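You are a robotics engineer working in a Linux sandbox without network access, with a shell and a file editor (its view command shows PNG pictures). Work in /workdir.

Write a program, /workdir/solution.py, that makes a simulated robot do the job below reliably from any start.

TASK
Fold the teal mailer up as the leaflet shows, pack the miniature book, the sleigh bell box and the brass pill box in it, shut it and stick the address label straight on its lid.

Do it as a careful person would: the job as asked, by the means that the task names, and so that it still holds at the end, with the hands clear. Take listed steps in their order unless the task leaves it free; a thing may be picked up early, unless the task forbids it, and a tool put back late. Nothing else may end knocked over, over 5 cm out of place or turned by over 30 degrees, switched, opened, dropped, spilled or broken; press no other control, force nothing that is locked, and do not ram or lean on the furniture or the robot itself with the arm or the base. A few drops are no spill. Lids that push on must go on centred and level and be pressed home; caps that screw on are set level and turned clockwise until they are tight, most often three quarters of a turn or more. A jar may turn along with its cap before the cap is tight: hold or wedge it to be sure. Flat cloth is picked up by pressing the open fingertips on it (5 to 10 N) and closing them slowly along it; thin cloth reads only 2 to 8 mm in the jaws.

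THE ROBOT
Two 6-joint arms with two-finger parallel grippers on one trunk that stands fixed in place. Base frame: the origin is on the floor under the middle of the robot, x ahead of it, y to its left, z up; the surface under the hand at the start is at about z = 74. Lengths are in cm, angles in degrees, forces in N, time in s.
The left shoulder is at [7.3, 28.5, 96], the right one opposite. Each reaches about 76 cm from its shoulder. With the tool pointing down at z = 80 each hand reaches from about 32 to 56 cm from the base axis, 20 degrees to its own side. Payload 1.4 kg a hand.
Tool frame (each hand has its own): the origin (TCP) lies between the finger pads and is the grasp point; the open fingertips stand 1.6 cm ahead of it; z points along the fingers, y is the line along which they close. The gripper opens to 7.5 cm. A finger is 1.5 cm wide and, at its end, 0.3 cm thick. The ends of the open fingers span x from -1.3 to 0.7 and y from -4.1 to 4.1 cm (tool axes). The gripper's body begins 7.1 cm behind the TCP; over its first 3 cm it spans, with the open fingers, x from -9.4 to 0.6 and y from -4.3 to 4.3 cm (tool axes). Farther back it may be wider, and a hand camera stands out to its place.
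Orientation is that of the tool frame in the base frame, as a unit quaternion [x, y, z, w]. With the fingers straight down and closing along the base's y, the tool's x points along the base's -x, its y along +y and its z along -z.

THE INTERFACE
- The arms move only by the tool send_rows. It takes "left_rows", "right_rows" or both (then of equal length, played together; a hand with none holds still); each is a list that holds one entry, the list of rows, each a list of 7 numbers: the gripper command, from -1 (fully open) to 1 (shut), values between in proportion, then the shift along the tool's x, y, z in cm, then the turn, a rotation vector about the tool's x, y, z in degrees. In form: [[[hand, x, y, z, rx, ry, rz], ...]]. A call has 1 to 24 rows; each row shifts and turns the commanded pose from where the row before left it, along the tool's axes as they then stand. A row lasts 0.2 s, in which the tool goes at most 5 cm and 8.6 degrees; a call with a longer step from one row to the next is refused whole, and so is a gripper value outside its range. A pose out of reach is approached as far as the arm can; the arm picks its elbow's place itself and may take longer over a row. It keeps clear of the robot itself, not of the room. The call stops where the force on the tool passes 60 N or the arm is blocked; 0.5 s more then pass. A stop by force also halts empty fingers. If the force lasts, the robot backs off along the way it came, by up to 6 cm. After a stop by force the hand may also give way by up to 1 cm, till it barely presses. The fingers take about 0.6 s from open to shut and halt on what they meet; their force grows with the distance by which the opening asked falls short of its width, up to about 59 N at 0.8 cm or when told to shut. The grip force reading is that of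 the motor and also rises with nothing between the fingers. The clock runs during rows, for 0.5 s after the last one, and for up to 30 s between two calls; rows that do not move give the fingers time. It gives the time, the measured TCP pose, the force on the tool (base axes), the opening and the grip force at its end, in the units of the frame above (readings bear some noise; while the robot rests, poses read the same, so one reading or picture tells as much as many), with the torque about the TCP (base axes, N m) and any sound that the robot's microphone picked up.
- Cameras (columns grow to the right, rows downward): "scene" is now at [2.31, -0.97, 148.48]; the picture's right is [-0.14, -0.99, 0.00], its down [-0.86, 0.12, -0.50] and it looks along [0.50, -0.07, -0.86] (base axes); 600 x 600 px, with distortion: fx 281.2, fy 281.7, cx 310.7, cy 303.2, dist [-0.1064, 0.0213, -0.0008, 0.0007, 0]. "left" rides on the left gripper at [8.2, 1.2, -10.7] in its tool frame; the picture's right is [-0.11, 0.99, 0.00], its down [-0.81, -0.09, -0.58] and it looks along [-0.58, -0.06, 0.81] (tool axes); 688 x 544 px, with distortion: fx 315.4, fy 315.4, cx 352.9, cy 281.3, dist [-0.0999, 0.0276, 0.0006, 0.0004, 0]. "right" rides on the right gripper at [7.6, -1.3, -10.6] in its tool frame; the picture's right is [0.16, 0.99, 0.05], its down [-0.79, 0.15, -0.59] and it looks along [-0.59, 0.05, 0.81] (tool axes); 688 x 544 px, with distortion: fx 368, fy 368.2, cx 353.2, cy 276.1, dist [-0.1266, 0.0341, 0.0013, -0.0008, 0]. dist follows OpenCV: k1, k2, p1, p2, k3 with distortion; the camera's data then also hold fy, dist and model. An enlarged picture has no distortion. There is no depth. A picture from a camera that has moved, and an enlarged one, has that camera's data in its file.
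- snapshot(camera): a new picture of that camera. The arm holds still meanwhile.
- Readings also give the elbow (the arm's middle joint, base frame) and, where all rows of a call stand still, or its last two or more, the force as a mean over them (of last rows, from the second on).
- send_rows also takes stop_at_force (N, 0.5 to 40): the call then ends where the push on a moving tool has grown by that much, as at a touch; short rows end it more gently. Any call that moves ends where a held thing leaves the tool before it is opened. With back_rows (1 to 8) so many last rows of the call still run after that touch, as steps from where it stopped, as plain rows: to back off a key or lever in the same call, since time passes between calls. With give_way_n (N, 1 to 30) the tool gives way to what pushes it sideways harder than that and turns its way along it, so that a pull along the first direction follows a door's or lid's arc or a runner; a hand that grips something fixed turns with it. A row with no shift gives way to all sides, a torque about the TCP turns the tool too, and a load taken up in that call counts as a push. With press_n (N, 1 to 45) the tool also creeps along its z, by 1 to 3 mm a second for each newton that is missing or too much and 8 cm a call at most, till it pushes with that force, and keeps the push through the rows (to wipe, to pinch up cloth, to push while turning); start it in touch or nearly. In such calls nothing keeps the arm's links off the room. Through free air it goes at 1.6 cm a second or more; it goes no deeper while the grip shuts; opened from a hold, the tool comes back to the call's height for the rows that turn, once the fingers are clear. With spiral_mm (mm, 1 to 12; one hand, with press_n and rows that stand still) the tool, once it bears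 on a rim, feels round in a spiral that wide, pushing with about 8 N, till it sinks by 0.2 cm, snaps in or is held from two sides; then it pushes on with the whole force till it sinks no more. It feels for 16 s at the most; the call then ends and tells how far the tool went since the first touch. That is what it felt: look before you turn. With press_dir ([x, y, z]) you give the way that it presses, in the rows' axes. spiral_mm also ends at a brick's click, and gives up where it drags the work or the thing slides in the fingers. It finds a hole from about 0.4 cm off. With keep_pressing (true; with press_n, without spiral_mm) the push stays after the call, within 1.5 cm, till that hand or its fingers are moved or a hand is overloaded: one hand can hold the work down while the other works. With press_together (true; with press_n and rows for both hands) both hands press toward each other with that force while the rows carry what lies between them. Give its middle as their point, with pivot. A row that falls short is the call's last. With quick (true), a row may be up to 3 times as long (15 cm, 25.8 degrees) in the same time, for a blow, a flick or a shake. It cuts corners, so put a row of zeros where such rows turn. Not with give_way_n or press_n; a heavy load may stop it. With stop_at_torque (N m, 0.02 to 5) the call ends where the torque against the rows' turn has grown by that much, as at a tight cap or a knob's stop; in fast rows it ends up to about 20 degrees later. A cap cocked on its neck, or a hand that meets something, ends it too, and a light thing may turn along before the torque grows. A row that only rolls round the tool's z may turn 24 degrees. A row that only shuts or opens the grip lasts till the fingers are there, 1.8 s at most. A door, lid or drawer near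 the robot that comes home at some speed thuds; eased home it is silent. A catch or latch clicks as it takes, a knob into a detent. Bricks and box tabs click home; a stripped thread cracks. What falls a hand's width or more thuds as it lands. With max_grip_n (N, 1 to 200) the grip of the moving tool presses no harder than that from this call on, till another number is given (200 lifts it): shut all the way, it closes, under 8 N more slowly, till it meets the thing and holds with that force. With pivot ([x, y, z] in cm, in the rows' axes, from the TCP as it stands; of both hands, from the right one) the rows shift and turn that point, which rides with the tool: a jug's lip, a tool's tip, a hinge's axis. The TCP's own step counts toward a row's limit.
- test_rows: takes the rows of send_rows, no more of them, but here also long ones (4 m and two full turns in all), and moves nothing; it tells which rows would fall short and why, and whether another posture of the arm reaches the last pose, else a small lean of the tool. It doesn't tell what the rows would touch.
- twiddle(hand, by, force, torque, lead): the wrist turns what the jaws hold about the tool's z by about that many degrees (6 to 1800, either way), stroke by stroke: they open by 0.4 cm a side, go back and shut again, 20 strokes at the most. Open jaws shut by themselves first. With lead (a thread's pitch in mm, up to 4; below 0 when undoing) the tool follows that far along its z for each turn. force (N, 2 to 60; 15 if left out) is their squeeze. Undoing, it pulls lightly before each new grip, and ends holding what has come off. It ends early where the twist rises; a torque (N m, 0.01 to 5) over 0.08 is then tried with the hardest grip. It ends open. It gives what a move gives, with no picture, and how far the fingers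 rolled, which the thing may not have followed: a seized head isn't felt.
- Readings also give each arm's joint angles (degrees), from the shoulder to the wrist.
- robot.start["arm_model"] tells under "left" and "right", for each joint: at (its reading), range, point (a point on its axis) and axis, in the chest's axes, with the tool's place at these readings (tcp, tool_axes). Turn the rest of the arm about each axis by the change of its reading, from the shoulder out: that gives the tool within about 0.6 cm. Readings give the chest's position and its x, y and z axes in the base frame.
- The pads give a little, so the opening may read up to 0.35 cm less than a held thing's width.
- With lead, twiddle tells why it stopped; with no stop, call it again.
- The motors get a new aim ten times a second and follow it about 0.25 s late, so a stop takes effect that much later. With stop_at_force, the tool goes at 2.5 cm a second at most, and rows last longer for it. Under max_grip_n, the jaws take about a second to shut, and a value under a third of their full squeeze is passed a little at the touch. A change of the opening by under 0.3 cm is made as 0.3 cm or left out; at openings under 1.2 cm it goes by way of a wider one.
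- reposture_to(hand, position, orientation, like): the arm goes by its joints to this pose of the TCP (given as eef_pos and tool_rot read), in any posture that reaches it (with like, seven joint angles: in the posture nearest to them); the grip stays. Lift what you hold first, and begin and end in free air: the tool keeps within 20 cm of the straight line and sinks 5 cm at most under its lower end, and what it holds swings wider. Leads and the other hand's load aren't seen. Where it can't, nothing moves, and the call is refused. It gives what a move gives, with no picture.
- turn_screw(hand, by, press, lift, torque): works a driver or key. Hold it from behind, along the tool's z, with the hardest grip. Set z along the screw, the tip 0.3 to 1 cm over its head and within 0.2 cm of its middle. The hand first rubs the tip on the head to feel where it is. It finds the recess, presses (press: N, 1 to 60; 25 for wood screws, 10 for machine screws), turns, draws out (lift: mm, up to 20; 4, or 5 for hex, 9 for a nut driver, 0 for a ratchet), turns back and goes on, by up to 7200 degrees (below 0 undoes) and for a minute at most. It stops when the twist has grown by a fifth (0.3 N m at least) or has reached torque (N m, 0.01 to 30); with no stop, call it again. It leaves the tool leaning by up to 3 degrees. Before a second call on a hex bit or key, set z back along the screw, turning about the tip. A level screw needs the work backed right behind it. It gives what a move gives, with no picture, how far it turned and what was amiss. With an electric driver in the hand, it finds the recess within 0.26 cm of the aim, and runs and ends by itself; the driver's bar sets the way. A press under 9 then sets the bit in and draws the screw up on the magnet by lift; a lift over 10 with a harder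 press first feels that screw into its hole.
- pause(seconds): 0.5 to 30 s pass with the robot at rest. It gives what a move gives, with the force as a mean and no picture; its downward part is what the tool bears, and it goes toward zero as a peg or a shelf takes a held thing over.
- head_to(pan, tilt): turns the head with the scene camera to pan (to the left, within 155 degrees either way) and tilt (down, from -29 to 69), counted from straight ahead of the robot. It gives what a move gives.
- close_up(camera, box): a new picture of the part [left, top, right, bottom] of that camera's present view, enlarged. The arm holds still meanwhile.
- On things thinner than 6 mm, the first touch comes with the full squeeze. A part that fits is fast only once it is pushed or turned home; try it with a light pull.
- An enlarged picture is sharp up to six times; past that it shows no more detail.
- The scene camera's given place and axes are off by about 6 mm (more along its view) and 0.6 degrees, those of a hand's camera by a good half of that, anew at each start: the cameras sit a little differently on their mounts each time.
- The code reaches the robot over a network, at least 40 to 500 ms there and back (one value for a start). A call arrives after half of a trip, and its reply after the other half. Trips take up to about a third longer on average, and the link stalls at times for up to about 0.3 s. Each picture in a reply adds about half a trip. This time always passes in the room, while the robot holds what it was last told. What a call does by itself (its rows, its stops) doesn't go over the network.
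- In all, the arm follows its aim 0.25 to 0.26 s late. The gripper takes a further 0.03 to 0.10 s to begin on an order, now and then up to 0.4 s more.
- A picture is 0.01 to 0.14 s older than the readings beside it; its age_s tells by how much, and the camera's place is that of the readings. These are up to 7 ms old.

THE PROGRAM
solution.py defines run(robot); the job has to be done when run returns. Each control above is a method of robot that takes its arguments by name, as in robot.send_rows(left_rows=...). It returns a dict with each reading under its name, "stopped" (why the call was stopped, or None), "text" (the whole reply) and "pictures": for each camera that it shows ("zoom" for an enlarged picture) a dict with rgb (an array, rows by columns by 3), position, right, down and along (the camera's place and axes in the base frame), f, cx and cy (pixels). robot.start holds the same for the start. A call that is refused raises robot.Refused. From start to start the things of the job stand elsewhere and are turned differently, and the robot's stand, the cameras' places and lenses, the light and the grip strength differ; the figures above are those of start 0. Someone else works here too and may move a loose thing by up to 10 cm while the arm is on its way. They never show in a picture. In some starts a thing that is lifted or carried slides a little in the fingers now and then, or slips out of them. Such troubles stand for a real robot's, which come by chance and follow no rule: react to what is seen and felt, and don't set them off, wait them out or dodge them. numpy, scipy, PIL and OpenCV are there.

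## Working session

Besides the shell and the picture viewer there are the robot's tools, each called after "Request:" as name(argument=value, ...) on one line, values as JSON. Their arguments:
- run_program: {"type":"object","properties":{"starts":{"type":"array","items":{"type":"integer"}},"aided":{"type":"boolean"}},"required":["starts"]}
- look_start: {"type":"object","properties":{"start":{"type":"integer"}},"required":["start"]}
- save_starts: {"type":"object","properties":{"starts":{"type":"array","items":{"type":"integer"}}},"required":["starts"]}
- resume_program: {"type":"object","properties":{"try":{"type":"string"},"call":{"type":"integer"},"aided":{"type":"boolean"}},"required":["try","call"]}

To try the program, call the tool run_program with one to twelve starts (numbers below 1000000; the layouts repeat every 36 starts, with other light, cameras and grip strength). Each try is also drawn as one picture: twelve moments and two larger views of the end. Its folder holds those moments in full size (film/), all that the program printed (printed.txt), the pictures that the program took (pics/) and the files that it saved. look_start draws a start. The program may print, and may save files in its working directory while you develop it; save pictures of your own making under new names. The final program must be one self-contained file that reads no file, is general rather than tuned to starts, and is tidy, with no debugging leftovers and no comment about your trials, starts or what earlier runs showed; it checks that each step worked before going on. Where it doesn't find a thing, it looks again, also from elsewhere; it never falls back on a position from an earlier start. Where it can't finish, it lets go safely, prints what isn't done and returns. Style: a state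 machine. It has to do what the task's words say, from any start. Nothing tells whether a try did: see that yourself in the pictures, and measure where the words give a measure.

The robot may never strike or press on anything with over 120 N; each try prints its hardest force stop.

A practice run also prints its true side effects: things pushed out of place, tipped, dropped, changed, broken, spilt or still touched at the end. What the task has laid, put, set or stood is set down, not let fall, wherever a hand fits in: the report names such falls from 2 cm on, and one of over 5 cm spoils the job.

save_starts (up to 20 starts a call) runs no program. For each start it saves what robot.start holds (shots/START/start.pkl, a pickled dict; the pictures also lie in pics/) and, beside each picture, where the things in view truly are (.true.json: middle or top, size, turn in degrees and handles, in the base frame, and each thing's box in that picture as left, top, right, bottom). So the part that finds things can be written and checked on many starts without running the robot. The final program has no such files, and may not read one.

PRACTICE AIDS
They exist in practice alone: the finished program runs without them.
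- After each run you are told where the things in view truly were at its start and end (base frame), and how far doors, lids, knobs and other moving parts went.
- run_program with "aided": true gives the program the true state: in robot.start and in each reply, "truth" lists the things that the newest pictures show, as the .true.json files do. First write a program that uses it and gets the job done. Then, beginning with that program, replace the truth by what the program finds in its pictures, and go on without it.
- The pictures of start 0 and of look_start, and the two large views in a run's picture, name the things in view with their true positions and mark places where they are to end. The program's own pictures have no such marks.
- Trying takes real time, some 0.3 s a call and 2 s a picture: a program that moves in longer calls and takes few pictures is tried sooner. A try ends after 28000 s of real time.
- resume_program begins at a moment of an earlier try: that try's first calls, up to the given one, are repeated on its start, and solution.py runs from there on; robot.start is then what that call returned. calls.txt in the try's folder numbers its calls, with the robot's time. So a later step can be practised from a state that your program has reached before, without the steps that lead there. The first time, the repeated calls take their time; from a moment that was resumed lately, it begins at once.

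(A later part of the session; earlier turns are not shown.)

```bash
cd /workdir && cat src/e_vision.py
```

```text
NAMES = list(PANELS)
OUTLINES = [np.array([(x, y, CARD / 2) for x, y in panel[3]]) for panel in PANELS.values()]
PATTERN_SCALE, PATTERN_CORNER = 20, np.array([-24.0, -13.0])


def pattern_map():
    """The flat blank as a raster that holds each spot's panel number."""
    raster = np.full((44 * PATTERN_SCALE, 48 * PATTERN_SCALE), -1, np.int16)
    for k, outline in [*enumerate(panel[3] for panel in PANELS.values()), *((-1, slot) for slot in SLOTS)]:
        cv2.fillPoly(raster, [np.round((outline - PATTERN_CORNER) * PATTERN_SCALE).astype(np.int32)], k)
    return raster


PATTERN = pattern_map()


def panel_at(points):
    cells = np.round((np.clip(points[..., :2], -99, 99) - PATTERN_CORNER) * PATTERN_SCALE).astype(int)
    return PATTERN[np.clip(cells[..., 1], 0, len(PATTERN) - 1), np.clip(cells[..., 0], 0, PATTERN.shape[1] - 1)]


def edge_samples():
    """Points along every panel's rim: place, outward direction, panel, and the panel beyond it or -1."""
    rows = []
    for k, outline, sense in ([(k, panel[3], 1) for k, panel in enumerate(PANELS.values())]
                              + [(0, slot, -1) for slot in SLOTS]):
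        outline = np.array(outline, float)
        sense *= np.sign(cv2.contourArea(outline.astype(np.float32), True))
        for a, b in zip(outline, np.roll(outline, -1, 0)):
            count = max(1, int(np.linalg.norm(b - a) / 0.45))
            outward = sense * unit([b[1] - a[1], a[0] - b[0]])
            rows += [[*(a + (b - a) * (i + 0.5) / count), CARD / 2, *outward, 0, k] for i in range(count)]
    rows = np.array(rows)
    return rows[:, :3], rows[:, 3:6], rows[:, 6].astype(int), panel_at(rows[:, :3] + 0.12 * rows[:, 3:6])


RIM, RIM_OUT, RIM_PANEL, RIM_BEYOND = edge_samples()


def carried_by(name):
    """Which panels turn along with this one."""
    def hangs_on(other):
        return other is not None and (other == name or hangs_on(PANELS[other][0]))
    return np.array([hangs_on(other) for other in NAMES])


def teal_of(picture):
    """How teal each pixel is: in grey levels, and as a share of its brightness."""
    if not hasattr(picture, "teal"):
        image = cv2.GaussianBlur(picture.rgb.astype(np.float32), (0, 0), 0.7)
        red, green, blue = image.transpose(2, 0, 1)
        level = (green + blue) / 2 - red
        share = (level - np.maximum(np.abs(green - blue) - 0.6 * level, 0)) / ((green + blue) / 2 + 8)
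        picture.teal = np.dstack([level, share, red])
    return picture.teal


class Mailer:
    """Where the mailer lies and how far each crease is folded."""

    def __init__(self, T):
        self.T, self.angles = T, {name: 0.0 for name in NAMES[1:]}

    def places(self, angles=None):
        return np.array([self.T @ place for place in folded({**self.angles, **(angles or {})}).values()])

    def place(self, name, angles=None):
        return self.T @ folded({**self.angles, **(angles or {})})[name]


def first_hit(places, eye, points):
    """The share of the way from the eye to each point at which a panel is met first."""
    nearest = np.full(len(points), np.inf)
    for k, place in enumerate(places):
        back = inv(place)
        start, ends = apply(back, eye), apply(back, points)
        for face in (0.0, CARD):
            share = (face - start[2]) / (ends[:, 2] - start[2] + 1e-9)
            hit = (panel_at(start + share[:, None] * (ends - start)) == k) & (share > 0)
            nearest = np.where(hit, np.minimum(nearest, share), nearest)
    return nearest


def visible_rim(picture, places, using=None):
    """The rim points at which teal should end in a picture: places, panels, pixels and normals.

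    Teal ends at the mailer's outline, and on both sides of the brown stripe of a cut edge.
    """
    def dot(a, b):
        return (a * b).sum(1, keepdims=True)

    def units(vectors):
        return vectors / (np.sqrt(dot(vectors, vectors)) + 1e-9)

    chosen = np.arange(len(RIM)) if using is None else np.flatnonzero(using[RIM_PANEL])
    eye, panel, cut = picture.T[:3, 3], RIM_PANEL[chosen], RIM_BEYOND[chosen, None] < 0
    R = places[panel, :3, :3]
    middles = np.einsum("nij,nj->ni", R, RIM[chosen]) + places[panel, :3, 3]
    outward, normal = np.einsum("nij,nj->ni", R, RIM_OUT[chosen]), R[:, :, 2]
    distance, view, tangent = np.linalg.norm(eye - middles, axis=1), units(eye - middles), np.cross(normal, outward)
    across, facing = units(np.cross(tangent, view)), dot(view, normal)
    striped = cut[:, 0] & (dot(view, outward)[:, 0] * CARD * picture.focal[0] / distance > 2.0)
    away, through = across * np.sign(dot(across, outward)), across * np.sign(dot(across, normal))
    kinds = [(~striped & (np.abs(facing[:, 0]) > 0.12), np.where(cut, np.sign(facing) * normal, away), away),
             (striped, -normal, through), (striped, normal, -through)]
    rows = np.concatenate([np.flatnonzero(mask) for mask, _, _ in kinds])
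    points = middles[rows] + CARD / 2 * np.vstack([offset[mask] for mask, offset, _ in kinds])
    across = np.vstack([way[mask] for mask, _, way in kinds])
    pixels = picture.project(points)
    normals = picture.project(points + 0.02 * across) - pixels
    along = units(picture.project(points + 0.02 * tangent[rows]) - pixels)
    normals = units(normals - along * dot(normals, along))
    beside = first_hit(places, eye, points + np.where(striped[rows, None], -0.2, 0.2) * across)
    keep = ((first_hit(places, eye, points) > 1 - 0.6 / distance[rows]) & (np.isfinite(beside) == striped[rows])
            & picture.shows(pixels, 4) & (-view[rows] @ picture.T[:3, 2] > 0.3))
    return points[keep], panel[rows][keep], pixels[keep], normals[keep]


def edge_profiles(picture, pixels, normals, reach):
    """Along each normal: the steps in pixels, how fast the teal drops, and how clearly it ends there."""
    steps = np.arange(-int(reach) - 4, int(reach) + 4.1, 0.5)
    spots = pixels[:, None] + steps[None, :, None] * normals[:, None]
    level, share, _ = sample(teal_of(picture), spots).transpose(2, 0, 1)
    inside = picture.shows(spots, 1)
    drop = level[:, 3:-7] - level[:, 7:-3]
    ends = ((share[:, :-10] > 0.2) & (level[:, 8:-2] < 0.62 * level[:, :-10]) & inside[:, :-10] & inside[:, 10:]
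            & (drop >= np.roll(drop, 1, 1)) & (drop >= np.roll(drop, -1, 1)))
    return steps[5:-5], drop, ends * drop / (np.abs(level[:, :-10]) + 10)


def find_edges(picture, pixels, normals, reach):
    """How far along each normal the teal ends, within a reach in pixels, and whether it does."""
    steps, drop, merit = edge_profiles(picture, pixels, normals, reach.max())
    merit = merit * (np.abs(steps) <= reach[:, None]) * np.exp(-0.5 * (steps / reach[:, None]) ** 2)
    rows, best = np.arange(len(pixels)), np.clip(merit.argmax(1), 1, len(steps) - 2)
    before, peak, after = (drop[rows, best + k] for k in (-1, 0, 1))
    nudge = 0.25 * (before - after) / np.minimum(before - 2 * peak + after, -1e-3)
    return steps[best] + np.clip(nudge, -0.5, 0.5), merit[rows, best] > 0.12


def edge_slopes(picture, points, pixels, normals):
    """By how many pixels each rim point moves along its normal for a cm along each axis."""
    return np.stack([((picture.project(points + 0.01 * e) - pixels) * normals).sum(1) * 100 for e in np.eye(3)], 1)


def search_place(mailer, picture, slide, using):
    """Slides and turns the mailer on the table to where most rim points of some panels meet an edge."""
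    points, _, pixels, normals = visible_rim(picture, mailer.places(), using)
    if len(points) < 20:
        return
    scale = picture.focal[0] / np.linalg.norm(mailer.T[:3, 3] - picture.T[:3, 3])
    steps, _, merit = edge_profiles(picture, pixels, normals, 2 * slide * scale)
    near = np.minimum(cv2.GaussianBlur(np.float32(merit > 0.12), (0, 1), 0.5 * scale) * 1.25 * scale, 1)
    slope = edge_slopes(picture, points, pixels, normals)
    J = np.c_[slope[:, :2], np.radians(np.cross(points - mailer.T[:3, 3], slope)[:, 2])]
    shifts = np.linspace(-slide, slide, 2 * math.ceil(slide / 0.3) + 1)
    moves = block(shifts, shifts, 4 * shifts)
    cells = np.clip(np.round((moves @ J.T - steps[0]) * 2), 0, len(steps) - 1).astype(int)
    votes = near[np.arange(len(points)), cells].sum(1) - 3 * ((moves / [1, 1, 4] / slide) ** 2).sum(1)
    x, y, yaw = moves[votes.argmax()]
    mailer.T = twist([x, y, 0, 0, 0, yaw], mailer.T[:3, 3]) @ mailer.T


def in_pixels(picture, points, length):
    return np.clip(length * picture.focal[0] / np.linalg.norm(points - picture.T[:3, 3], axis=1), 2.5, 70)


def fit_mailer(mailer, pictures, slide, creases, cameras, reaches, using=None):
    """Fits the model's rim to the pictures, changing the mailer and the pictures' camera poses.

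    slide, creases and cameras give how far the mailer's place (cm), its angles (degrees, by name) and each
    camera (cm, degrees) may be off; reaches are the search widths of the rounds, in cm. Returns for each
    panel how many rim points were expected and how many matched, and the covariance of the unknowns.
    """
    spread = np.r_[slide, slide, 5 * slide, list(creases.values()), np.repeat(np.ravel(cameras), 3)] + 1e-4
    total, first_camera = np.zeros(len(spread)), 3 + len(creases)
    for reach in reaches:
        places, blocks, misses, scales, panels = mailer.places(), [], [], [], []
        expected = np.zeros(len(NAMES))
        for k, picture in enumerate(pictures):
            points, panel, pixels, normals = visible_rim(picture, places, using)
            expected += np.bincount(panel, minlength=len(NAMES))
            if not len(points):
                continue
            width = in_pixels(picture, points, reach)
            miss, found = find_edges(picture, pixels, normals, width)
            slope = edge_slopes(picture, points, pixels, normals)

            def turning(centre):
                return np.radians(np.cross(points - centre, slope))

            J = np.zeros((len(points), len(spread)))
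            J[:, :2], J[:, 2] = slope[:, :2], turning(mailer.T[:3, 3])[:, 2]
            for j, name in enumerate(creases):
                _, crease, outward, _ = PANELS[name]
                place = places[NAMES.index(name)]
                axis = place[:3, :3] @ [outward[1], -outward[0], 0]
                J[:, 3 + j] = turning(apply(place, [*crease, CARD / 2])) @ axis * carried_by(name)[panel]
            J[:, first_camera + 6 * k:][:, :6] = -np.c_[slope, turning(picture.T[:3, 3])]
            blocks.append(J[found])
            misses.append(miss[found])
            scales.append(width[found] / 4)
            panels.append(panel[found])
        if not blocks:
            return expected, 0 * expected, np.diag(spread ** 2)
        J, miss, scale, panel = (np.concatenate(part) for part in (blocks, misses, scales, panels))
        step = np.zeros(len(spread))
        for widen in (3.0, 2.0, 1.4, 1.0, 1.0, 1.0):
            weight = 0.3 / ((widen * scale) ** 2 + (miss - J @ step) ** 2)
            H = J.T @ (weight[:, None] * J) + np.diag(spread ** -2.0)
            step = np.linalg.solve(H, J.T @ (weight * miss) - total / spread ** 2)
        total += step
        mailer.T = twist([*step[:2], 0, 0, 0, step[2]], mailer.T[:3, 3]) @ mailer.T
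        for name, change in zip(creases, step[3:]):
            mailer.angles[name] += change
        for picture, change in zip(pictures, step[first_camera:].reshape(-1, 6)):
            picture.T = twist(change, picture.T[:3, 3]) @ picture.T
    matched = np.bincount(panel[np.abs(miss - J @ step) < 1.6 * scale], minlength=len(NAMES))
    return expected, matched, np.linalg.inv(H)


def agreement(places, pictures, using, reach):
    """How many rim points of some panels meet an edge in the pictures, less a share of those that do not."""
    total = 0.0
    for picture in pictures:
        points, _, pixels, normals = visible_rim(picture, places, using)
        if len(points):
            width = in_pixels(picture, points, reach)
            miss, found = find_edges(picture, pixels, normals, width)
            total += (found * (1 - 0.5 * (miss / width) ** 2) - 0.35).sum()
    return total


def track_mailer(mailer, pictures, slide, ranges):
    """Finds the mailer anew after it slid by up to so many cm and creases moved within (low, high) ranges."""
    cameras = [(0.15, 0.4) if picture.arm else (0.02, 0.02) for picture in pictures]

    def steady(unknown):
        return ~np.any([carried_by(name) for name in unknown] + [np.zeros(len(NAMES), bool)], axis=0)

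    for reach in (slide, slide / 3):
        search_place(mailer, pictures[0], reach, steady(ranges))
    fit_mailer(mailer, pictures, min(slide, 0.5), {}, cameras, (0.5, 0.3), steady(ranges))
    unknown = sorted(ranges, key=NAMES.index)
    for k, name in enumerate(unknown):
        using, (low, high) = carried_by(name) & steady(unknown[k + 1:]), ranges[name]
        mailer.angles[name] = max(np.arange(low, high + 1, 2.0 if using.sum() > 3 else 4.0),
                                  key=lambda angle: agreement(mailer.places({name: angle}), pictures, using, 0.35))
    loose = {name: 6.0 if name in ranges else 1.5 for name in NAMES[1:]}
    return fit_mailer(mailer, pictures, min(slide, 0.3), loose, cameras, (0.5, 0.3, 0.2, 0.2))[:2]


TIP_CORNER = np.array([0.62, 3.88, 1.6])


def sight_fingertips(arm, pictures):
    """The camera's place on the hand, from the open fingertips' dark outlines against the table."""
    lens, rays = pictures[0], []
    grey = np.percentile([picture.rgb[..., 1] for picture in pictures], 70, axis=0).astype(np.float32)
    for side in (-1, 1):
        corner = TIP_CORNER * [1, side, 1]
        tip, root = lens.pixels(apply(inv(arm.mount()), [corner, corner + [0.1, 0.1 * side, -1.6]]))
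        along, steps = unit(root - tip), np.arange(-36, 36, 0.25)
        spots = tip + steps[:, None, None] * along + steps[None, :, None] * [along[1], -along[0]]
        patch = sample(grey, spots)
        dark = patch < (np.median(patch[:40]) + np.percentile(patch[-20:], 10)) / 2
        _, parts = cv2.connectedComponents(dark.astype(np.uint8))
        finger = parts == np.bincount(parts[-1][dark[-1]], minlength=1).argmax()
        row = finger.any(1).argmax()
        if not 0 < row < len(steps) - 30:
            raise Trouble(f"the {arm.name} fingertips do not show in their camera")
        ray = lens.rays(spots[row, int(np.flatnonzero(finger[row + 6]).mean())])[0]
        rays.append(unit(arm.mount()[:3, :3] @ lens.T[:3, :3].T @ ray))
    depths = np.linalg.lstsq(np.c_[-rays[0], rays[1]], 2 * TIP_CORNER * Y, rcond=None)[0]
    return TIP_CORNER * [1, 0, 1] - depths @ rays / 2


def plan_view(picture, image, frame, half, step):
    """An image resampled on a square of a frame's plane, rows along its x: places, values and which are seen."""
    marks = np.arange(-round(half / step), round(half / step) + 1) * step
    grid = apply(frame, np.dstack([*np.meshgrid(marks, marks, indexing="ij"), np.zeros((len(marks),) * 2)]))
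    pixels = picture.project(grid)
    return grid, sample(image, pixels), picture.shows(pixels)


def match_sketch(picture, image, solids, frame, half, step, yaws):
    """The pose near a frame at which shaded convex solids best match an image of a picture, and how well."""
    def detail(view):
        return cv2.GaussianBlur(view, (0, 0), 0.8) - cv2.GaussianBlur(view, (0, 0), 8)

    best = frame, 0.0
    for yaw in yaws:
        turned = frame @ pose(turn(Z, yaw))
        outlines = [apply(inv(turned), picture.on_level(apply(turned, corners), frame[2, 3]))[:, 1::-1] / step
                    for _, corners in solids]
        rim = round(np.abs(np.vstack(outlines)).max() + 3 / step)
        sketch = np.zeros((2 * rim + 1,) * 2, np.float32)
        for (shade, _), outline in zip(solids, outlines):
            cv2.fillConvexPoly(sketch, cv2.convexHull(np.int32(np.round(outline) + rim)), shade)
        grid, view, seen = plan_view(picture, np.float32(image), turned, half + rim * step, step)
        view, sketch = detail(view) * seen, detail(sketch)
        energy = cv2.boxFilter(view * view, -1, sketch.shape, normalize=False)[rim:-rim, rim:-rim]
        score = cv2.matchTemplate(view, sketch, cv2.TM_CCORR) / np.sqrt((energy + 5) * (sketch * sketch).sum())
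        _, peak, _, (column, row) = cv2.minMaxLoc(score)
        if peak > best[1]:
            best = pose(turned[:3, :3], grid[row + rim, column + rim]), peak
    return best


def search_mailer(mailer, picture, half, yaws):
    """Moves the mailer to where its shape best matches the teal in a picture; tells how well it does."""
    solids = [(1.0, apply(place, outline)) for place, outline in zip(folded(mailer.angles).values(), OUTLINES)]
    teal = teal_of(picture)[..., 1] > 0.22
    rough, _ = match_sketch(picture, teal, solids, mailer.T, half, 0.6, yaws)
    mailer.T, match = match_sketch(picture, teal, solids, rough, 4, 0.3, range(-8, 9, 2))
    return match


# The label's frame: x along its lines of text, y toward the feeder's back. Its front strip overhangs.
LABEL_X, LABEL_Y, FEEDER_HIGH = 5.0, 4.6, 7.5
LABEL = block((-LABEL_X, LABEL_X), (-LABEL_Y, LABEL_Y), (0,))
FEEDER = block((-6, 6), (-2.2, 9.6), (-FEEDER_HIGH, 0))
TRAY = block((-6.8, 6.8), (-11.6, 11.6), (0, 1.2))
CARTON = block((-8.5, 8.5), (-6.5, 6.5), (0, 12.5))


def match_label(picture, frame, half, step, yaws):
    """The pose of a light label on a dark feeder near a frame, and how well it matches."""
    return match_sketch(picture, np.log(picture.rgb.mean(2) + 40), [(-0.75, FEEDER), (0.25, LABEL)], frame, half, step, yaws)


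Colour = namedtuple("Colour", "hue hue_range saturation")
BROWN = Colour(33, 16, 0.3)
# A thing to pack: the colour and size of the patch on its top, and its height.
Thing = namedtuple("Thing", "name colour long wide high")
PILL_BOX = Thing("pill box", Colour(0, 20, 0.55), 3.0, 3.0, 1.7)
BOOK = Thing("book", Colour(112, 38, 0.22), 6.8, 5.0, 1.6)
BELL_BOX = Thing("sleigh bell box", Colour(228, 24, 0.4), 7.5, 4.8, 2.0)
THINGS = PILL_BOX, BOOK, BELL_BOX


def coloured(picture, colour):
    """The pixels that have a colour, once the cast of the picture's grey parts is taken out."""
    image = cv2.GaussianBlur(picture.rgb.astype(np.float32), (0, 0), 0.7) + 1
    grey = image[(image.min(2) > 0.65 * image.max(2)) & (image.min(2) > 45)]
    image *= np.median(grey.mean(1, keepdims=True) / grey, axis=0) if len(grey) else 1
    hue, saturation, value = cv2.cvtColor(image, cv2.COLOR_RGB2HSV).transpose(2, 0, 1)
    return np.uint8((np.abs((hue - colour.hue + 180) % 360 - 180) < colour.hue_range)
                    & (saturation > colour.saturation) & (saturation * value > 12))


def find_thing(picture, thing, frame, half, step):
    """The pose (x along its length) and width of a thing's top in a frame's plane, or None."""
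    grid, mask, seen = plan_view(picture, coloured(picture, thing.colour), frame, half, step)
    mask = cv2.morphologyEx(mask * seen, cv2.MORPH_CLOSE, np.ones((round(0.25 / step) * 2 + 1,) * 2))
    mask = cv2.morphologyEx(mask, cv2.MORPH_OPEN, np.ones((round(0.5 / step) * 2 + 1,) * 2))
    best, least = None, 0.8
    for outline in cv2.findContours(mask, cv2.RETR_EXTERNAL, cv2.CHAIN_APPROX_SIMPLE)[0]:
        middle, sides, yaw = cv2.minAreaRect(np.float32(outline[:, 0, ::-1] - len(grid) // 2) * step)
        misfit = np.abs(np.log((np.sort(sides) + step) / [thing.wide, thing.long])).sum()
        if misfit < least:
            best, least = (frame @ pose(turn(Z, yaw + 90 * (sides[1] > sides[0])), (*middle, 0)), min(sides) + step), misfit
    return best
```

```bash
cd /workdir && cat src/f_job.py src/g_0hand.py
```

```text
def hand(lean=(0, 0), heading=0.0):
    """Fingers down with the gripper's bulge toward the heading, the top leaning by degrees toward (x, y)."""
    return turn([-lean[1], lean[0], 0], 1.0) @ turn(Z, heading) @ DOWN


def tip_at(point, R, spot=TIP):
    """The tool pose that puts a spot of the hand at a point."""
    return pose(R, point - R @ spot)


def polar(size, degrees):
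    return size * np.array([math.cos(math.radians(degrees)), math.sin(math.radians(degrees))])


def backed(station, distance):
    """A station drawn back along the fingers."""
    return Station(station.pose @ pose(p=-distance * Z), station.opening)


def raised(station, height):
    return Station(pose(p=height * Z) @ station.pose, station.opening)


def within_reach(arm, T, spot=TIP, spare=6.0):
    """The pose, leaned toward the shoulder about a spot of the hand as far as the joints need."""
    point = apply(T, spot)
    axis = unit(np.cross(point - arm.kinematics.base, Z))
    options = (about(point, axis, lean) @ T for lean in range(0, 60, 2))
    return next((option for option in options if arm.joints_for(option)[1] >= spare), T)


TABLE = block((-200, 200), (-200, 200), (-10, 0))
# Where a hand looks at the blank from: shift from its middle, lean and heading, as for the right hand.
VIEWS = (((0, 0, 14), (-10, -5), 20), ((-6, -6, 10), (0, 0), -20), ((-9, -10, 8), (-20, -20), -50),
         ((6, -10, 7), (-5, 10), 0), ((12, 0, 12), (-25, -10), 30), ((3, 7, 6), (-10, -25), 60),
         ((-5, 6, 10), (10, -20), 95), ((-12, 0, 6), (-25, 0), 120), ((-6, -8, 6), (15, -10), 80),
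         ((-10, -3, 7), (0, -35), 10))


class Bench:
    """What the robot knows of its work, and the moves and looks that all steps share."""

    def __init__(self, robot):
        self.rig = Rig(robot)
        self.arms = self.rig.arms
        self.scene = self.mailer = self.label = None
        self.table, self.fixtures, self.attempt = 74.0, {}, 0

    def obstacles(self, arm=None):
        """The table, the mailer, what stands around it and, for an arm, the other arm's gripper."""
        boxes = [(pose(p=self.table * Z), TABLE), *self.fixtures.values()]
        if self.mailer:
            boxes += zip(self.mailer.places(), OUTLINES)
        if arm:
            other = self.arms[-arm.side]
            boxes += [(other.aim, block((-10, 1.5), (-5.5, 5.5), (-21, -4))),
                      (other.aim, other.camera_at + block((-8, 3), (-3, 3), (-3, 3)))]
        return Boxes(boxes)

    def swing(self, goals, speed=18.0):
        """Brings hands to their stations or plain poses through free air."""
        ways = {}
        for arm, goal in goals.items():
            T, grip, _ = goal if isinstance(goal, Station) else Station(goal)
            grip = arm.grip if grip is None else grip
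            end, spare = arm.joints_for(within_reach(arm, T))
            if spare < 0.5:
                raise Trouble(f"the {arm.name} hand cannot reach its station (joints {end.round()})")
            ways[arm] = [Station(arm.at(q), grip, np.zeros(3)) for q in arm.way(end, grip, self.obstacles(arm), speed)]
        rows = max(map(len, ways.values()))
        self.rig.follow({arm: way + way[-1:] * (rows - len(way)) for arm, way in ways.items()}, {})

    def rest(self, *arms):
        """Takes hands up and aside, out of the head's view."""
        self.swing({arm: pose(hand((-15, 10 * arm.side)), (28, -47 * arm.side, 103)) for arm in arms})
        for arm in arms:
            if arm.adrift:
                log('anchor', arm.name, arm.reading[:3, 3])
                self.rig.anchor(arm)
                log('anchored', arm.reading[:3, 3])

    def overview(self):
        """An enlarged picture of the mailer from the head."""
        pixels = self.scene.project(np.vstack([*map(apply, self.mailer.places(), OUTLINES)]))
        middle, half = (pixels.min(0) + pixels.max(0)) / 2, np.ptp(pixels, axis=0).max() / 2 + 18
        return self.rig.picture(box=np.clip([*middle - half, *middle + half], 0, len(self.scene.rgb)))

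    def look(self, ranges=(), slide=1.5, arms=()):
        """Measures the mailer's place and angles anew; ranges bound the creases that may have moved."""
        T, angles, results = self.mailer.T, self.mailer.angles, []
        for lost in (False, True):
            self.mailer.T, self.mailer.angles = T, dict(angles)
            if lost:
                search_mailer(self.mailer, self.rig.picture(), 16, range(-48, 49, 8))
            pictures = [self.overview(), *map(self.rig.picture, arms)]
            expected, matched = track_mailer(self.mailer, pictures, slide, dict(ranges))
            log('LOOK', self.mailer.T[:2, 3].round(1), round(rotvec(self.mailer.T)[2], 1), fmt({k: self.mailer.angles[k] for k in ranges}, -1), f'{matched.sum()}/{expected.sum():.0f}', *[f'{nm(n)}:{b}/{a:.0f}' for n, a, b in zip(NAMES, expected, matched) if n in ranges and b < .5 * a], '| true', truth_text())
            results.append((matched.sum() - 0.2 * expected.sum(), self.mailer.T, self.mailer.angles))
            if matched.sum() >= 0.45 * expected.sum():
                return
        merit, self.mailer.T, self.mailer.angles = max(results, key=lambda result: result[0])
        if merit < 0:
            self.mailer.T, self.mailer.angles = T, angles
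            raise Trouble("the mailer is lost from sight")

    def turn_head(self, pan, tilt):
        self.rig.take(self.rig.robot.head_to(pan=pan, tilt=tilt))
        self.scene = self.rig.picture()

    def find_blank(self):
        """Finds the flat blank, and by its known shape the table's height and the head camera's aim."""
        self.rest(*self.arms.values())
        self.turn_head(*((0, 62), (20, 55), (-20, 55))[self.attempt % 3])
        mailer = Mailer(pose(p=(42, 0, self.table)))
        if search_mailer(mailer, self.scene, 32, range(0, 360, 8)) < 0.45:
            return False
        self.mailer = mailer
        view = self.overview()
        given = view.T
        expected, matched, _ = fit_mailer(mailer, [view], 3.0, {}, [(1.5, 0.7)], (2.5, 1.5, 0.8, 0.4, 0.2))
        shift = pose(p=given[:3, 3] - view.T[:3, 3])
        mailer.T = shift @ mailer.T
        log('blank', mailer.T[:3, 3], rotvec(mailer.T)[2], matched.sum(), expected.sum(), truth_text())
        if matched.sum() < 0.4 * expected.sum():
            return False
        self.table, self.rig.scene_mount = mailer.T[2, 3], inv(given) @ shift @ view.T
        return True

    def find_label(self, picture):
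        """Finds the label on its feeder in a picture from the head."""
        rough, _ = match_label(picture, pose(p=(42, 28, self.table + FEEDER_HIGH)), 36, 0.4, range(-180, 1, 10))
        self.label, match = match_label(picture, rough, 2, 0.2, [*map(sum, product(range(0, 360, 90), range(-9, 10, 3)))])
        self.fixtures["feeder"] = self.label, np.vstack([FEEDER, LABEL])
        log('label', self.label[:3, 3], rotvec(self.label)[2], match, true_of('address label'))
        return match > 0.33

    def survey(self):
        """Finds what stands around the blank: the label's feeder, the tray and the open carton."""
        if self.attempt:
            self.turn_head(*((12, 58), (-12, 58), (0, 52))[self.attempt % 3])
            self.look()
        self.scene = picture = self.rig.picture()
        brown = coloured(picture, BROWN)
        tops = [find_thing(picture, thing, pose(p=(42, -30, self.table + 2)), 34, 0.25) for thing in THINGS]
        middles = [found[0][:2, 3] for found in tops if found]
        if len(middles) < 2:
            return False
        near, matches = pose(p=(*np.mean(middles, 0), self.table)), []
        for tray in (0.94 * TRAY, TRAY, 1.07 * TRAY):
            solids = [(1.0, tray), (0.0, tray * [0.84, 0.9, 0] + 0.6 * Z)]
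            T, match = match_sketch(picture, brown, solids, near, 5, 0.3, range(0, 180, 5))
            matches.append((match, (T, tray * [1, 1, 2])))
        self.fixtures["tray"] = max(matches, key=lambda found: found[0])[1]
        T, match = match_sketch(picture, brown, [(1.0, CARTON)], pose(p=(64, 34, self.table)), 24, 0.6, range(0, 180, 15))
        if match > 0.45:
            self.fixtures["carton"] = T, CARTON
        log({k: (T[:2, 3].round(1), round(rotvec(T)[2])) for k, (T, _) in self.fixtures.items()}, match, true_of('order tray'))
        return self.find_label(picture)

    def calibrate(self, s):
        """Looks at the blank from many poses with one hand and fits that arm's errors."""
        arm, pictures, place = self.arms[s], [], self.mailer.T
        arm.sightings, arm.errors, arm.camera_at = [], 0 * arm.errors, arm.given_mount[:3, 3]
        arm.aim, obstacles = arm.pose(), self.obstacles()
        for shift, lean, heading in VIEWS:
            middle = apply(place, (0, 5, 0)) + np.multiply(shift, (1, s, 1))
            views = [within_reach(arm, pose(hand(np.multiply(lean, (1, s)), s * heading * share), middle + extra))
                     for extra in (0, 4 * X, 5 * Z, 9 * X, 5 * (X + Z + s * Y), 14 * X) for share in (1, 0.6)]
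            self.swing({arm: Station(max(views, key=lambda T: min(arm.room(T, obstacles), 3)), OPEN)})
            self.rig.wait()
            pictures.append(self.rig.picture(arm))
            reaches = (4.0, 3.0, 2.0) * (len(arm.sightings) < 2) + (1.5, 0.8, 0.4, 0.2, 0.2)
            expected, matched, spread = fit_mailer(self.mailer, pictures[-1:], 0.0, {}, [(2.0, 5.0)], reaches)
            log(arm.name, int(expected.sum()), matched.sum(), 'miss', pictures[-1].T[:3, 3] - (arm.pose() @ arm.mount())[:3, 3])
            if matched.sum() > max(80, 0.4 * expected.sum()):
                arm.sightings.append((arm.kinematics.solve(arm.reading)[0], arm.play(), pictures[-1].T, spread[3:, 3:]))
                arm.calibrate()
                arm.aim = arm.pose()
        for _ in range(3):
            arm.camera_at = sight_fingertips(arm, pictures)
            arm.calibrate()
        log(len(arm.sightings), 'camera', arm.camera_at - arm.given_mount[:3, 3], 'zeros', arm.errors[:6].round(1))
        self.rest(arm)
        self.look()
        return len(arm.sightings) >= 6 and apart(place, self.mailer.T)[0] < 0.4


def sided(side, outward, back, heading=90.0):
    """A hand's orientation in the mailer's frame, given for the right hand and mirrored for the left."""
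    return hand((side * outward, back), 90 + side * (heading - 90))


def pointing(wrist, bulge):
    """The orientation with the wrist in one direction from the fingertips and the bulge toward another."""
    z = -unit(wrist)
    x = -unit(bulge - z * (z @ bulge))
    return np.c_[x, np.cross(z, x), z]


def fingertip(R, toward, opening):
    """The inner corner of the finger that lies farther along a direction."""
    return TIP + np.sign(R[:, 1] @ toward) * opening / 2 * Y


class Crease:
    """Places and directions about one panel's crease, in the mailer's frame."""

    def __init__(self, name, angles, along):
        parent, point, outward, _ = PANELS[name]
        place = folded(angles)[parent]
        self.centre = apply(place, np.array([*point, CARD / 2]) + along * np.abs(np.cross(outward, Z)))
        self.flat, self.up = place[:3, :3] @ outward, place[:3, 2]

    def out(self, angle):
        return polar(1, angle) @ [self.flat, self.up]

    def at(self, angle, radius, lift=0.0):
        return self.centre + radius * self.out(angle) + lift * self.out(angle + 90)


# Free space that the hands need beside the mailer, as balls (x, y, z, radius) in its frame.
ROOM_FOR_EARS = [(-24, y, 7, 4) for y in (-14, -6, 6)]
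ROOM_FOR_FLAP = [(26, y, 1, 1.2) for y in (-2, 2)] + [(32, y, 7, 3) for y in (-8, 0, 8)]
ROOM_FOR_LID = [(19, y, 1, 3) for y in (-6, 0, 6, 12)] + [(-24, y, 9, 4) for y in (-8, 2, 10)]


class Handling(Bench):
    """Ways to hold the mailer, to move it about and to get under its flat panels."""

    def station(self, point, R, opening=None, push=(0, 0, 0), spot=TIP):
        """A station that is given in the mailer's frame."""
        return Station(self.mailer.T @ tip_at(point, R, spot), opening, self.mailer.T[:3, :3] @ push)

    def pin(self, arm, point, R, opening=0.0, force=26.0):
        """Presses the mailer onto the table with a hand's fingertips."""
        point = np.array([*point, CARD][:3])
        for _ in range(3):
            place = self.mailer.T
            self.swing({arm: self.station(point + 6 * Z - 4 * R[:, 2], R, opening)})
            self.look(slide=1.0)
            if apart(place, self.mailer.T)[0] < 1.5:
                break
        self.rig.move({arm: [self.station(point + 1.5 * Z, R)]})
        self.rig.move({arm: [self.station(point, R), self.station(point - 0.025 * force * Z, R, push=-force * Z)]}, 4)

    def withdraw(self, *sides):
        """Takes hands to rest one after the other, first lifting one that pins the mailer."""
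        for arm in map(self.arms.get, sides):
            if arm.push[2] < 0:
                self.rig.move({arm: [pose(p=shift) @ arm.aim for shift in (0.6 * Z, 2 * Z, 7 * Z - 4 * arm.aim[:3, 2])]})
            self.rest(arm)

    def work(self, arm, stations, speed):
        """Moves one hand while the other, which pins the mailer, leans against most of its push."""
        other = self.arms[-arm.side]
        braces = [Station(other.aim, None, np.r_[-0.6 * np.asarray(push)[:2], other.push[2]]) for _, _, push in stations]
        self.rig.move({arm: stations, other: braces}, speed)

    def pry(self, arm, crease, length, leaning, force, angle):
        """Lifts a flat panel by the friction of a finger pad on its edge; leaning gives the hand's orientation."""
        low = crease.centre * [1, 1, 0] - 0.1 * Z

        def edge(out, up, inward=0.0, down=0.0):
            return self.station(low + out * crease.flat + up * Z, R, 3.0, -inward * crease.flat - down * Z, spot)

        def lifted(a, out, share):
            push = share * thrust * (min(0.4, 0.08 + 0.025 * a) * crease.out(a + 90) - crease.out(a))
            return self.station(crease.at(a, out, -0.05), R, 3.0, push, spot)

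        for lean, thrust in ((0, force), (4, 1.2 * force), (-3, 0.9 * force)):
            R = leaning(lean)
            spot, radius = fingertip(R, crease.flat, 3.0), length - 0.03 * thrust
            self.swing({arm: edge(length + 1.0, 4.0)})
            self.work(arm, [edge(length + 0.7, 0.4), edge(length + 0.6, 0, 0, 1)], 3)
            self.feel('down', arm)
            self.work(arm, [edge(length, 0, 1, 1), edge(length - 0.1, 0, 3, 2),
                            *(edge(radius, 0, thrust, down) for down in np.linspace(1.5 + 0.15 * thrust, 0, 8))], 3)
            self.feel('pushed', arm)
            self.work(arm, [lifted(a, radius, 1) for a in (2, *np.linspace(5, angle, 5))], 0.8)
            held = -arm.pushing() @ self.mailer.T[:3, :3] @ crease.out(angle) > 0.6 * thrust
            self.peek(f'pry {held}', arm)
            self.work(arm, [lifted(0.6 * angle, length, 0.3), lifted(0.6 * angle, length + 1.5, 0)], 3)
            if held:
                return
            self.look(slide=1.0)
        raise Trouble("a panel does not come up from the table")

    def clearance(self, room):
        """A function that tells for a place by how much the mailer and the room beside it run into things."""
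        places, things = np.array([*folded(self.mailer.angles).values()]), Boxes(self.fixtures.values())
        rim = [(*apply(places[k], point), 1.2) for point, k in zip(RIM[::5], RIM_PANEL[::5])]
        balls = np.array([ball for ball in rim if math.hypot(*ball[:2]) > 10] + list(room))

        def crowding(T):
            overlap = np.maximum(balls[:, 3] - things.gaps(apply(T, balls[:, :3])), 0)
            return sum(part.max(initial=0) ** 2 for part in (overlap[balls[:, 0] > 0], overlap[balls[:, 0] <= 0]))

        return crowding

    def best_place(self, ideal, room, yaws=(0,)):
        """The place near an ideal one that leaves the most room."""
        crowding = self.clearance(room)

        def shifted(x, y, yaw):
            return twist([x, y, 0, 0, 0, yaw], ideal[:3, 3]) @ ideal

        return shifted(*min(product(range(-3, 5), range(-20, 23), yaws),
                            key=lambda move: crowding(shifted(*move)) + np.square(np.divide(move, (3, 12, 8))).sum()))

    def drag(self, goal, across, height=CARD, force=6.0):
        """Slides the mailer to a place with both hands' fingertips pressed on it, either side of its middle."""
        start = self.mailer.T
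        slide, spin = (goal - start)[:3, 3], math.radians(rotvec(inv(start) @ goal)[2])
        friction = 0.3 * force / (math.hypot(*slide, 11 * spin) + 0.1)

        def on(arm, share, lift, down=0.0, pull=0.0):
            T = between(start, goal, share)
            lever = arm.side * T[:3, :3] @ across
            push = pull * friction * (slide + 11 ** 2 * spin * np.cross(Z, lever) / (lever @ lever)) - down * Z
            return Station(tip_at(T[:3, 3] + lever + (height + lift) * Z, turns[arm]), 0.0, push)

        def merit(arm, R):
            turns[arm] = R
            return min(1.5, *(arm.room(on(arm, share, lift).pose, obstacles[share]) for share in (0, 1) for lift in (0, 7)))

        def both(steps, speed):
            self.rig.move({arm: [on(arm, *step) for step in steps] for arm in turns}, speed)

        turns, obstacles = {}, {}
        for share, self.mailer.T in ((1, goal), (0, start)):
            obstacles[share] = self.obstacles()
        for s, arm in self.arms.items():
            turns[arm] = max((turn(Z, -90) @ sided(s, *option) for option in
                              ((14, -27), (25, -15, 150), (25, -4, 165), (25, 8, 150), (20, 18, 120))), key=partial(merit, arm))
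        self.swing({arm: on(arm, 0, 8) for arm in turns})
        both([(0, 1.2)], 10)
        both([(0, 0), (0, -0.25, force), *((t, -0.25, force, 1) for t in np.linspace(0, 1, 7))], 5)
        for _ in range(2):
            short = {arm: (apply(arm.aim, TIP) - apply(arm.pose(), TIP)) * [1, 1, 0] for arm in turns}
            self.rig.move({arm: [Station(arm.aim, 0.0, arm.push + 1.6 * np.clip(short[arm], -1, 1))] * 3 for arm in turns})
        both([(1, -0.25, force), (1, 1)], 3)
        both([(1, 8)], 12)
        self.mailer.T = goal
        self.rest(*turns)
        self.look(slide=3)

    def place_blank(self, distance, tolerance):
        """Turns the blank to face the robot, stroke by stroke, and slides it to where it has room."""
        self.look()
        goal = self.best_place(pose(turn(Z, -90), (distance, 0, self.table)), ROOM_FOR_EARS + ROOM_FOR_FLAP, range(-12, 13, 3))
        log('goal', goal[:2, 3], rotvec(goal)[2])
        for _ in range(7):
            off, askew = apart(self.mailer.T, goal)
            if off < tolerance and askew < 3 * tolerance:
                return True
            step = goal
            if askew > 40:
                middle = pose(p=5 * Y)
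                step = self.best_place(between(self.mailer.T @ middle, goal @ middle, 1 / math.ceil(askew / 40)) @ inv(middle), [])
            self.drag(step, between(self.mailer.T, step, 0.5)[:3, :3].T @ (-8 * Y))
        return False

    def lay_ready(self):
        return self.place_blank(np.clip(apply(self.mailer.T, 5 * Y)[0] - 4, 39, 43), 1.5)
```

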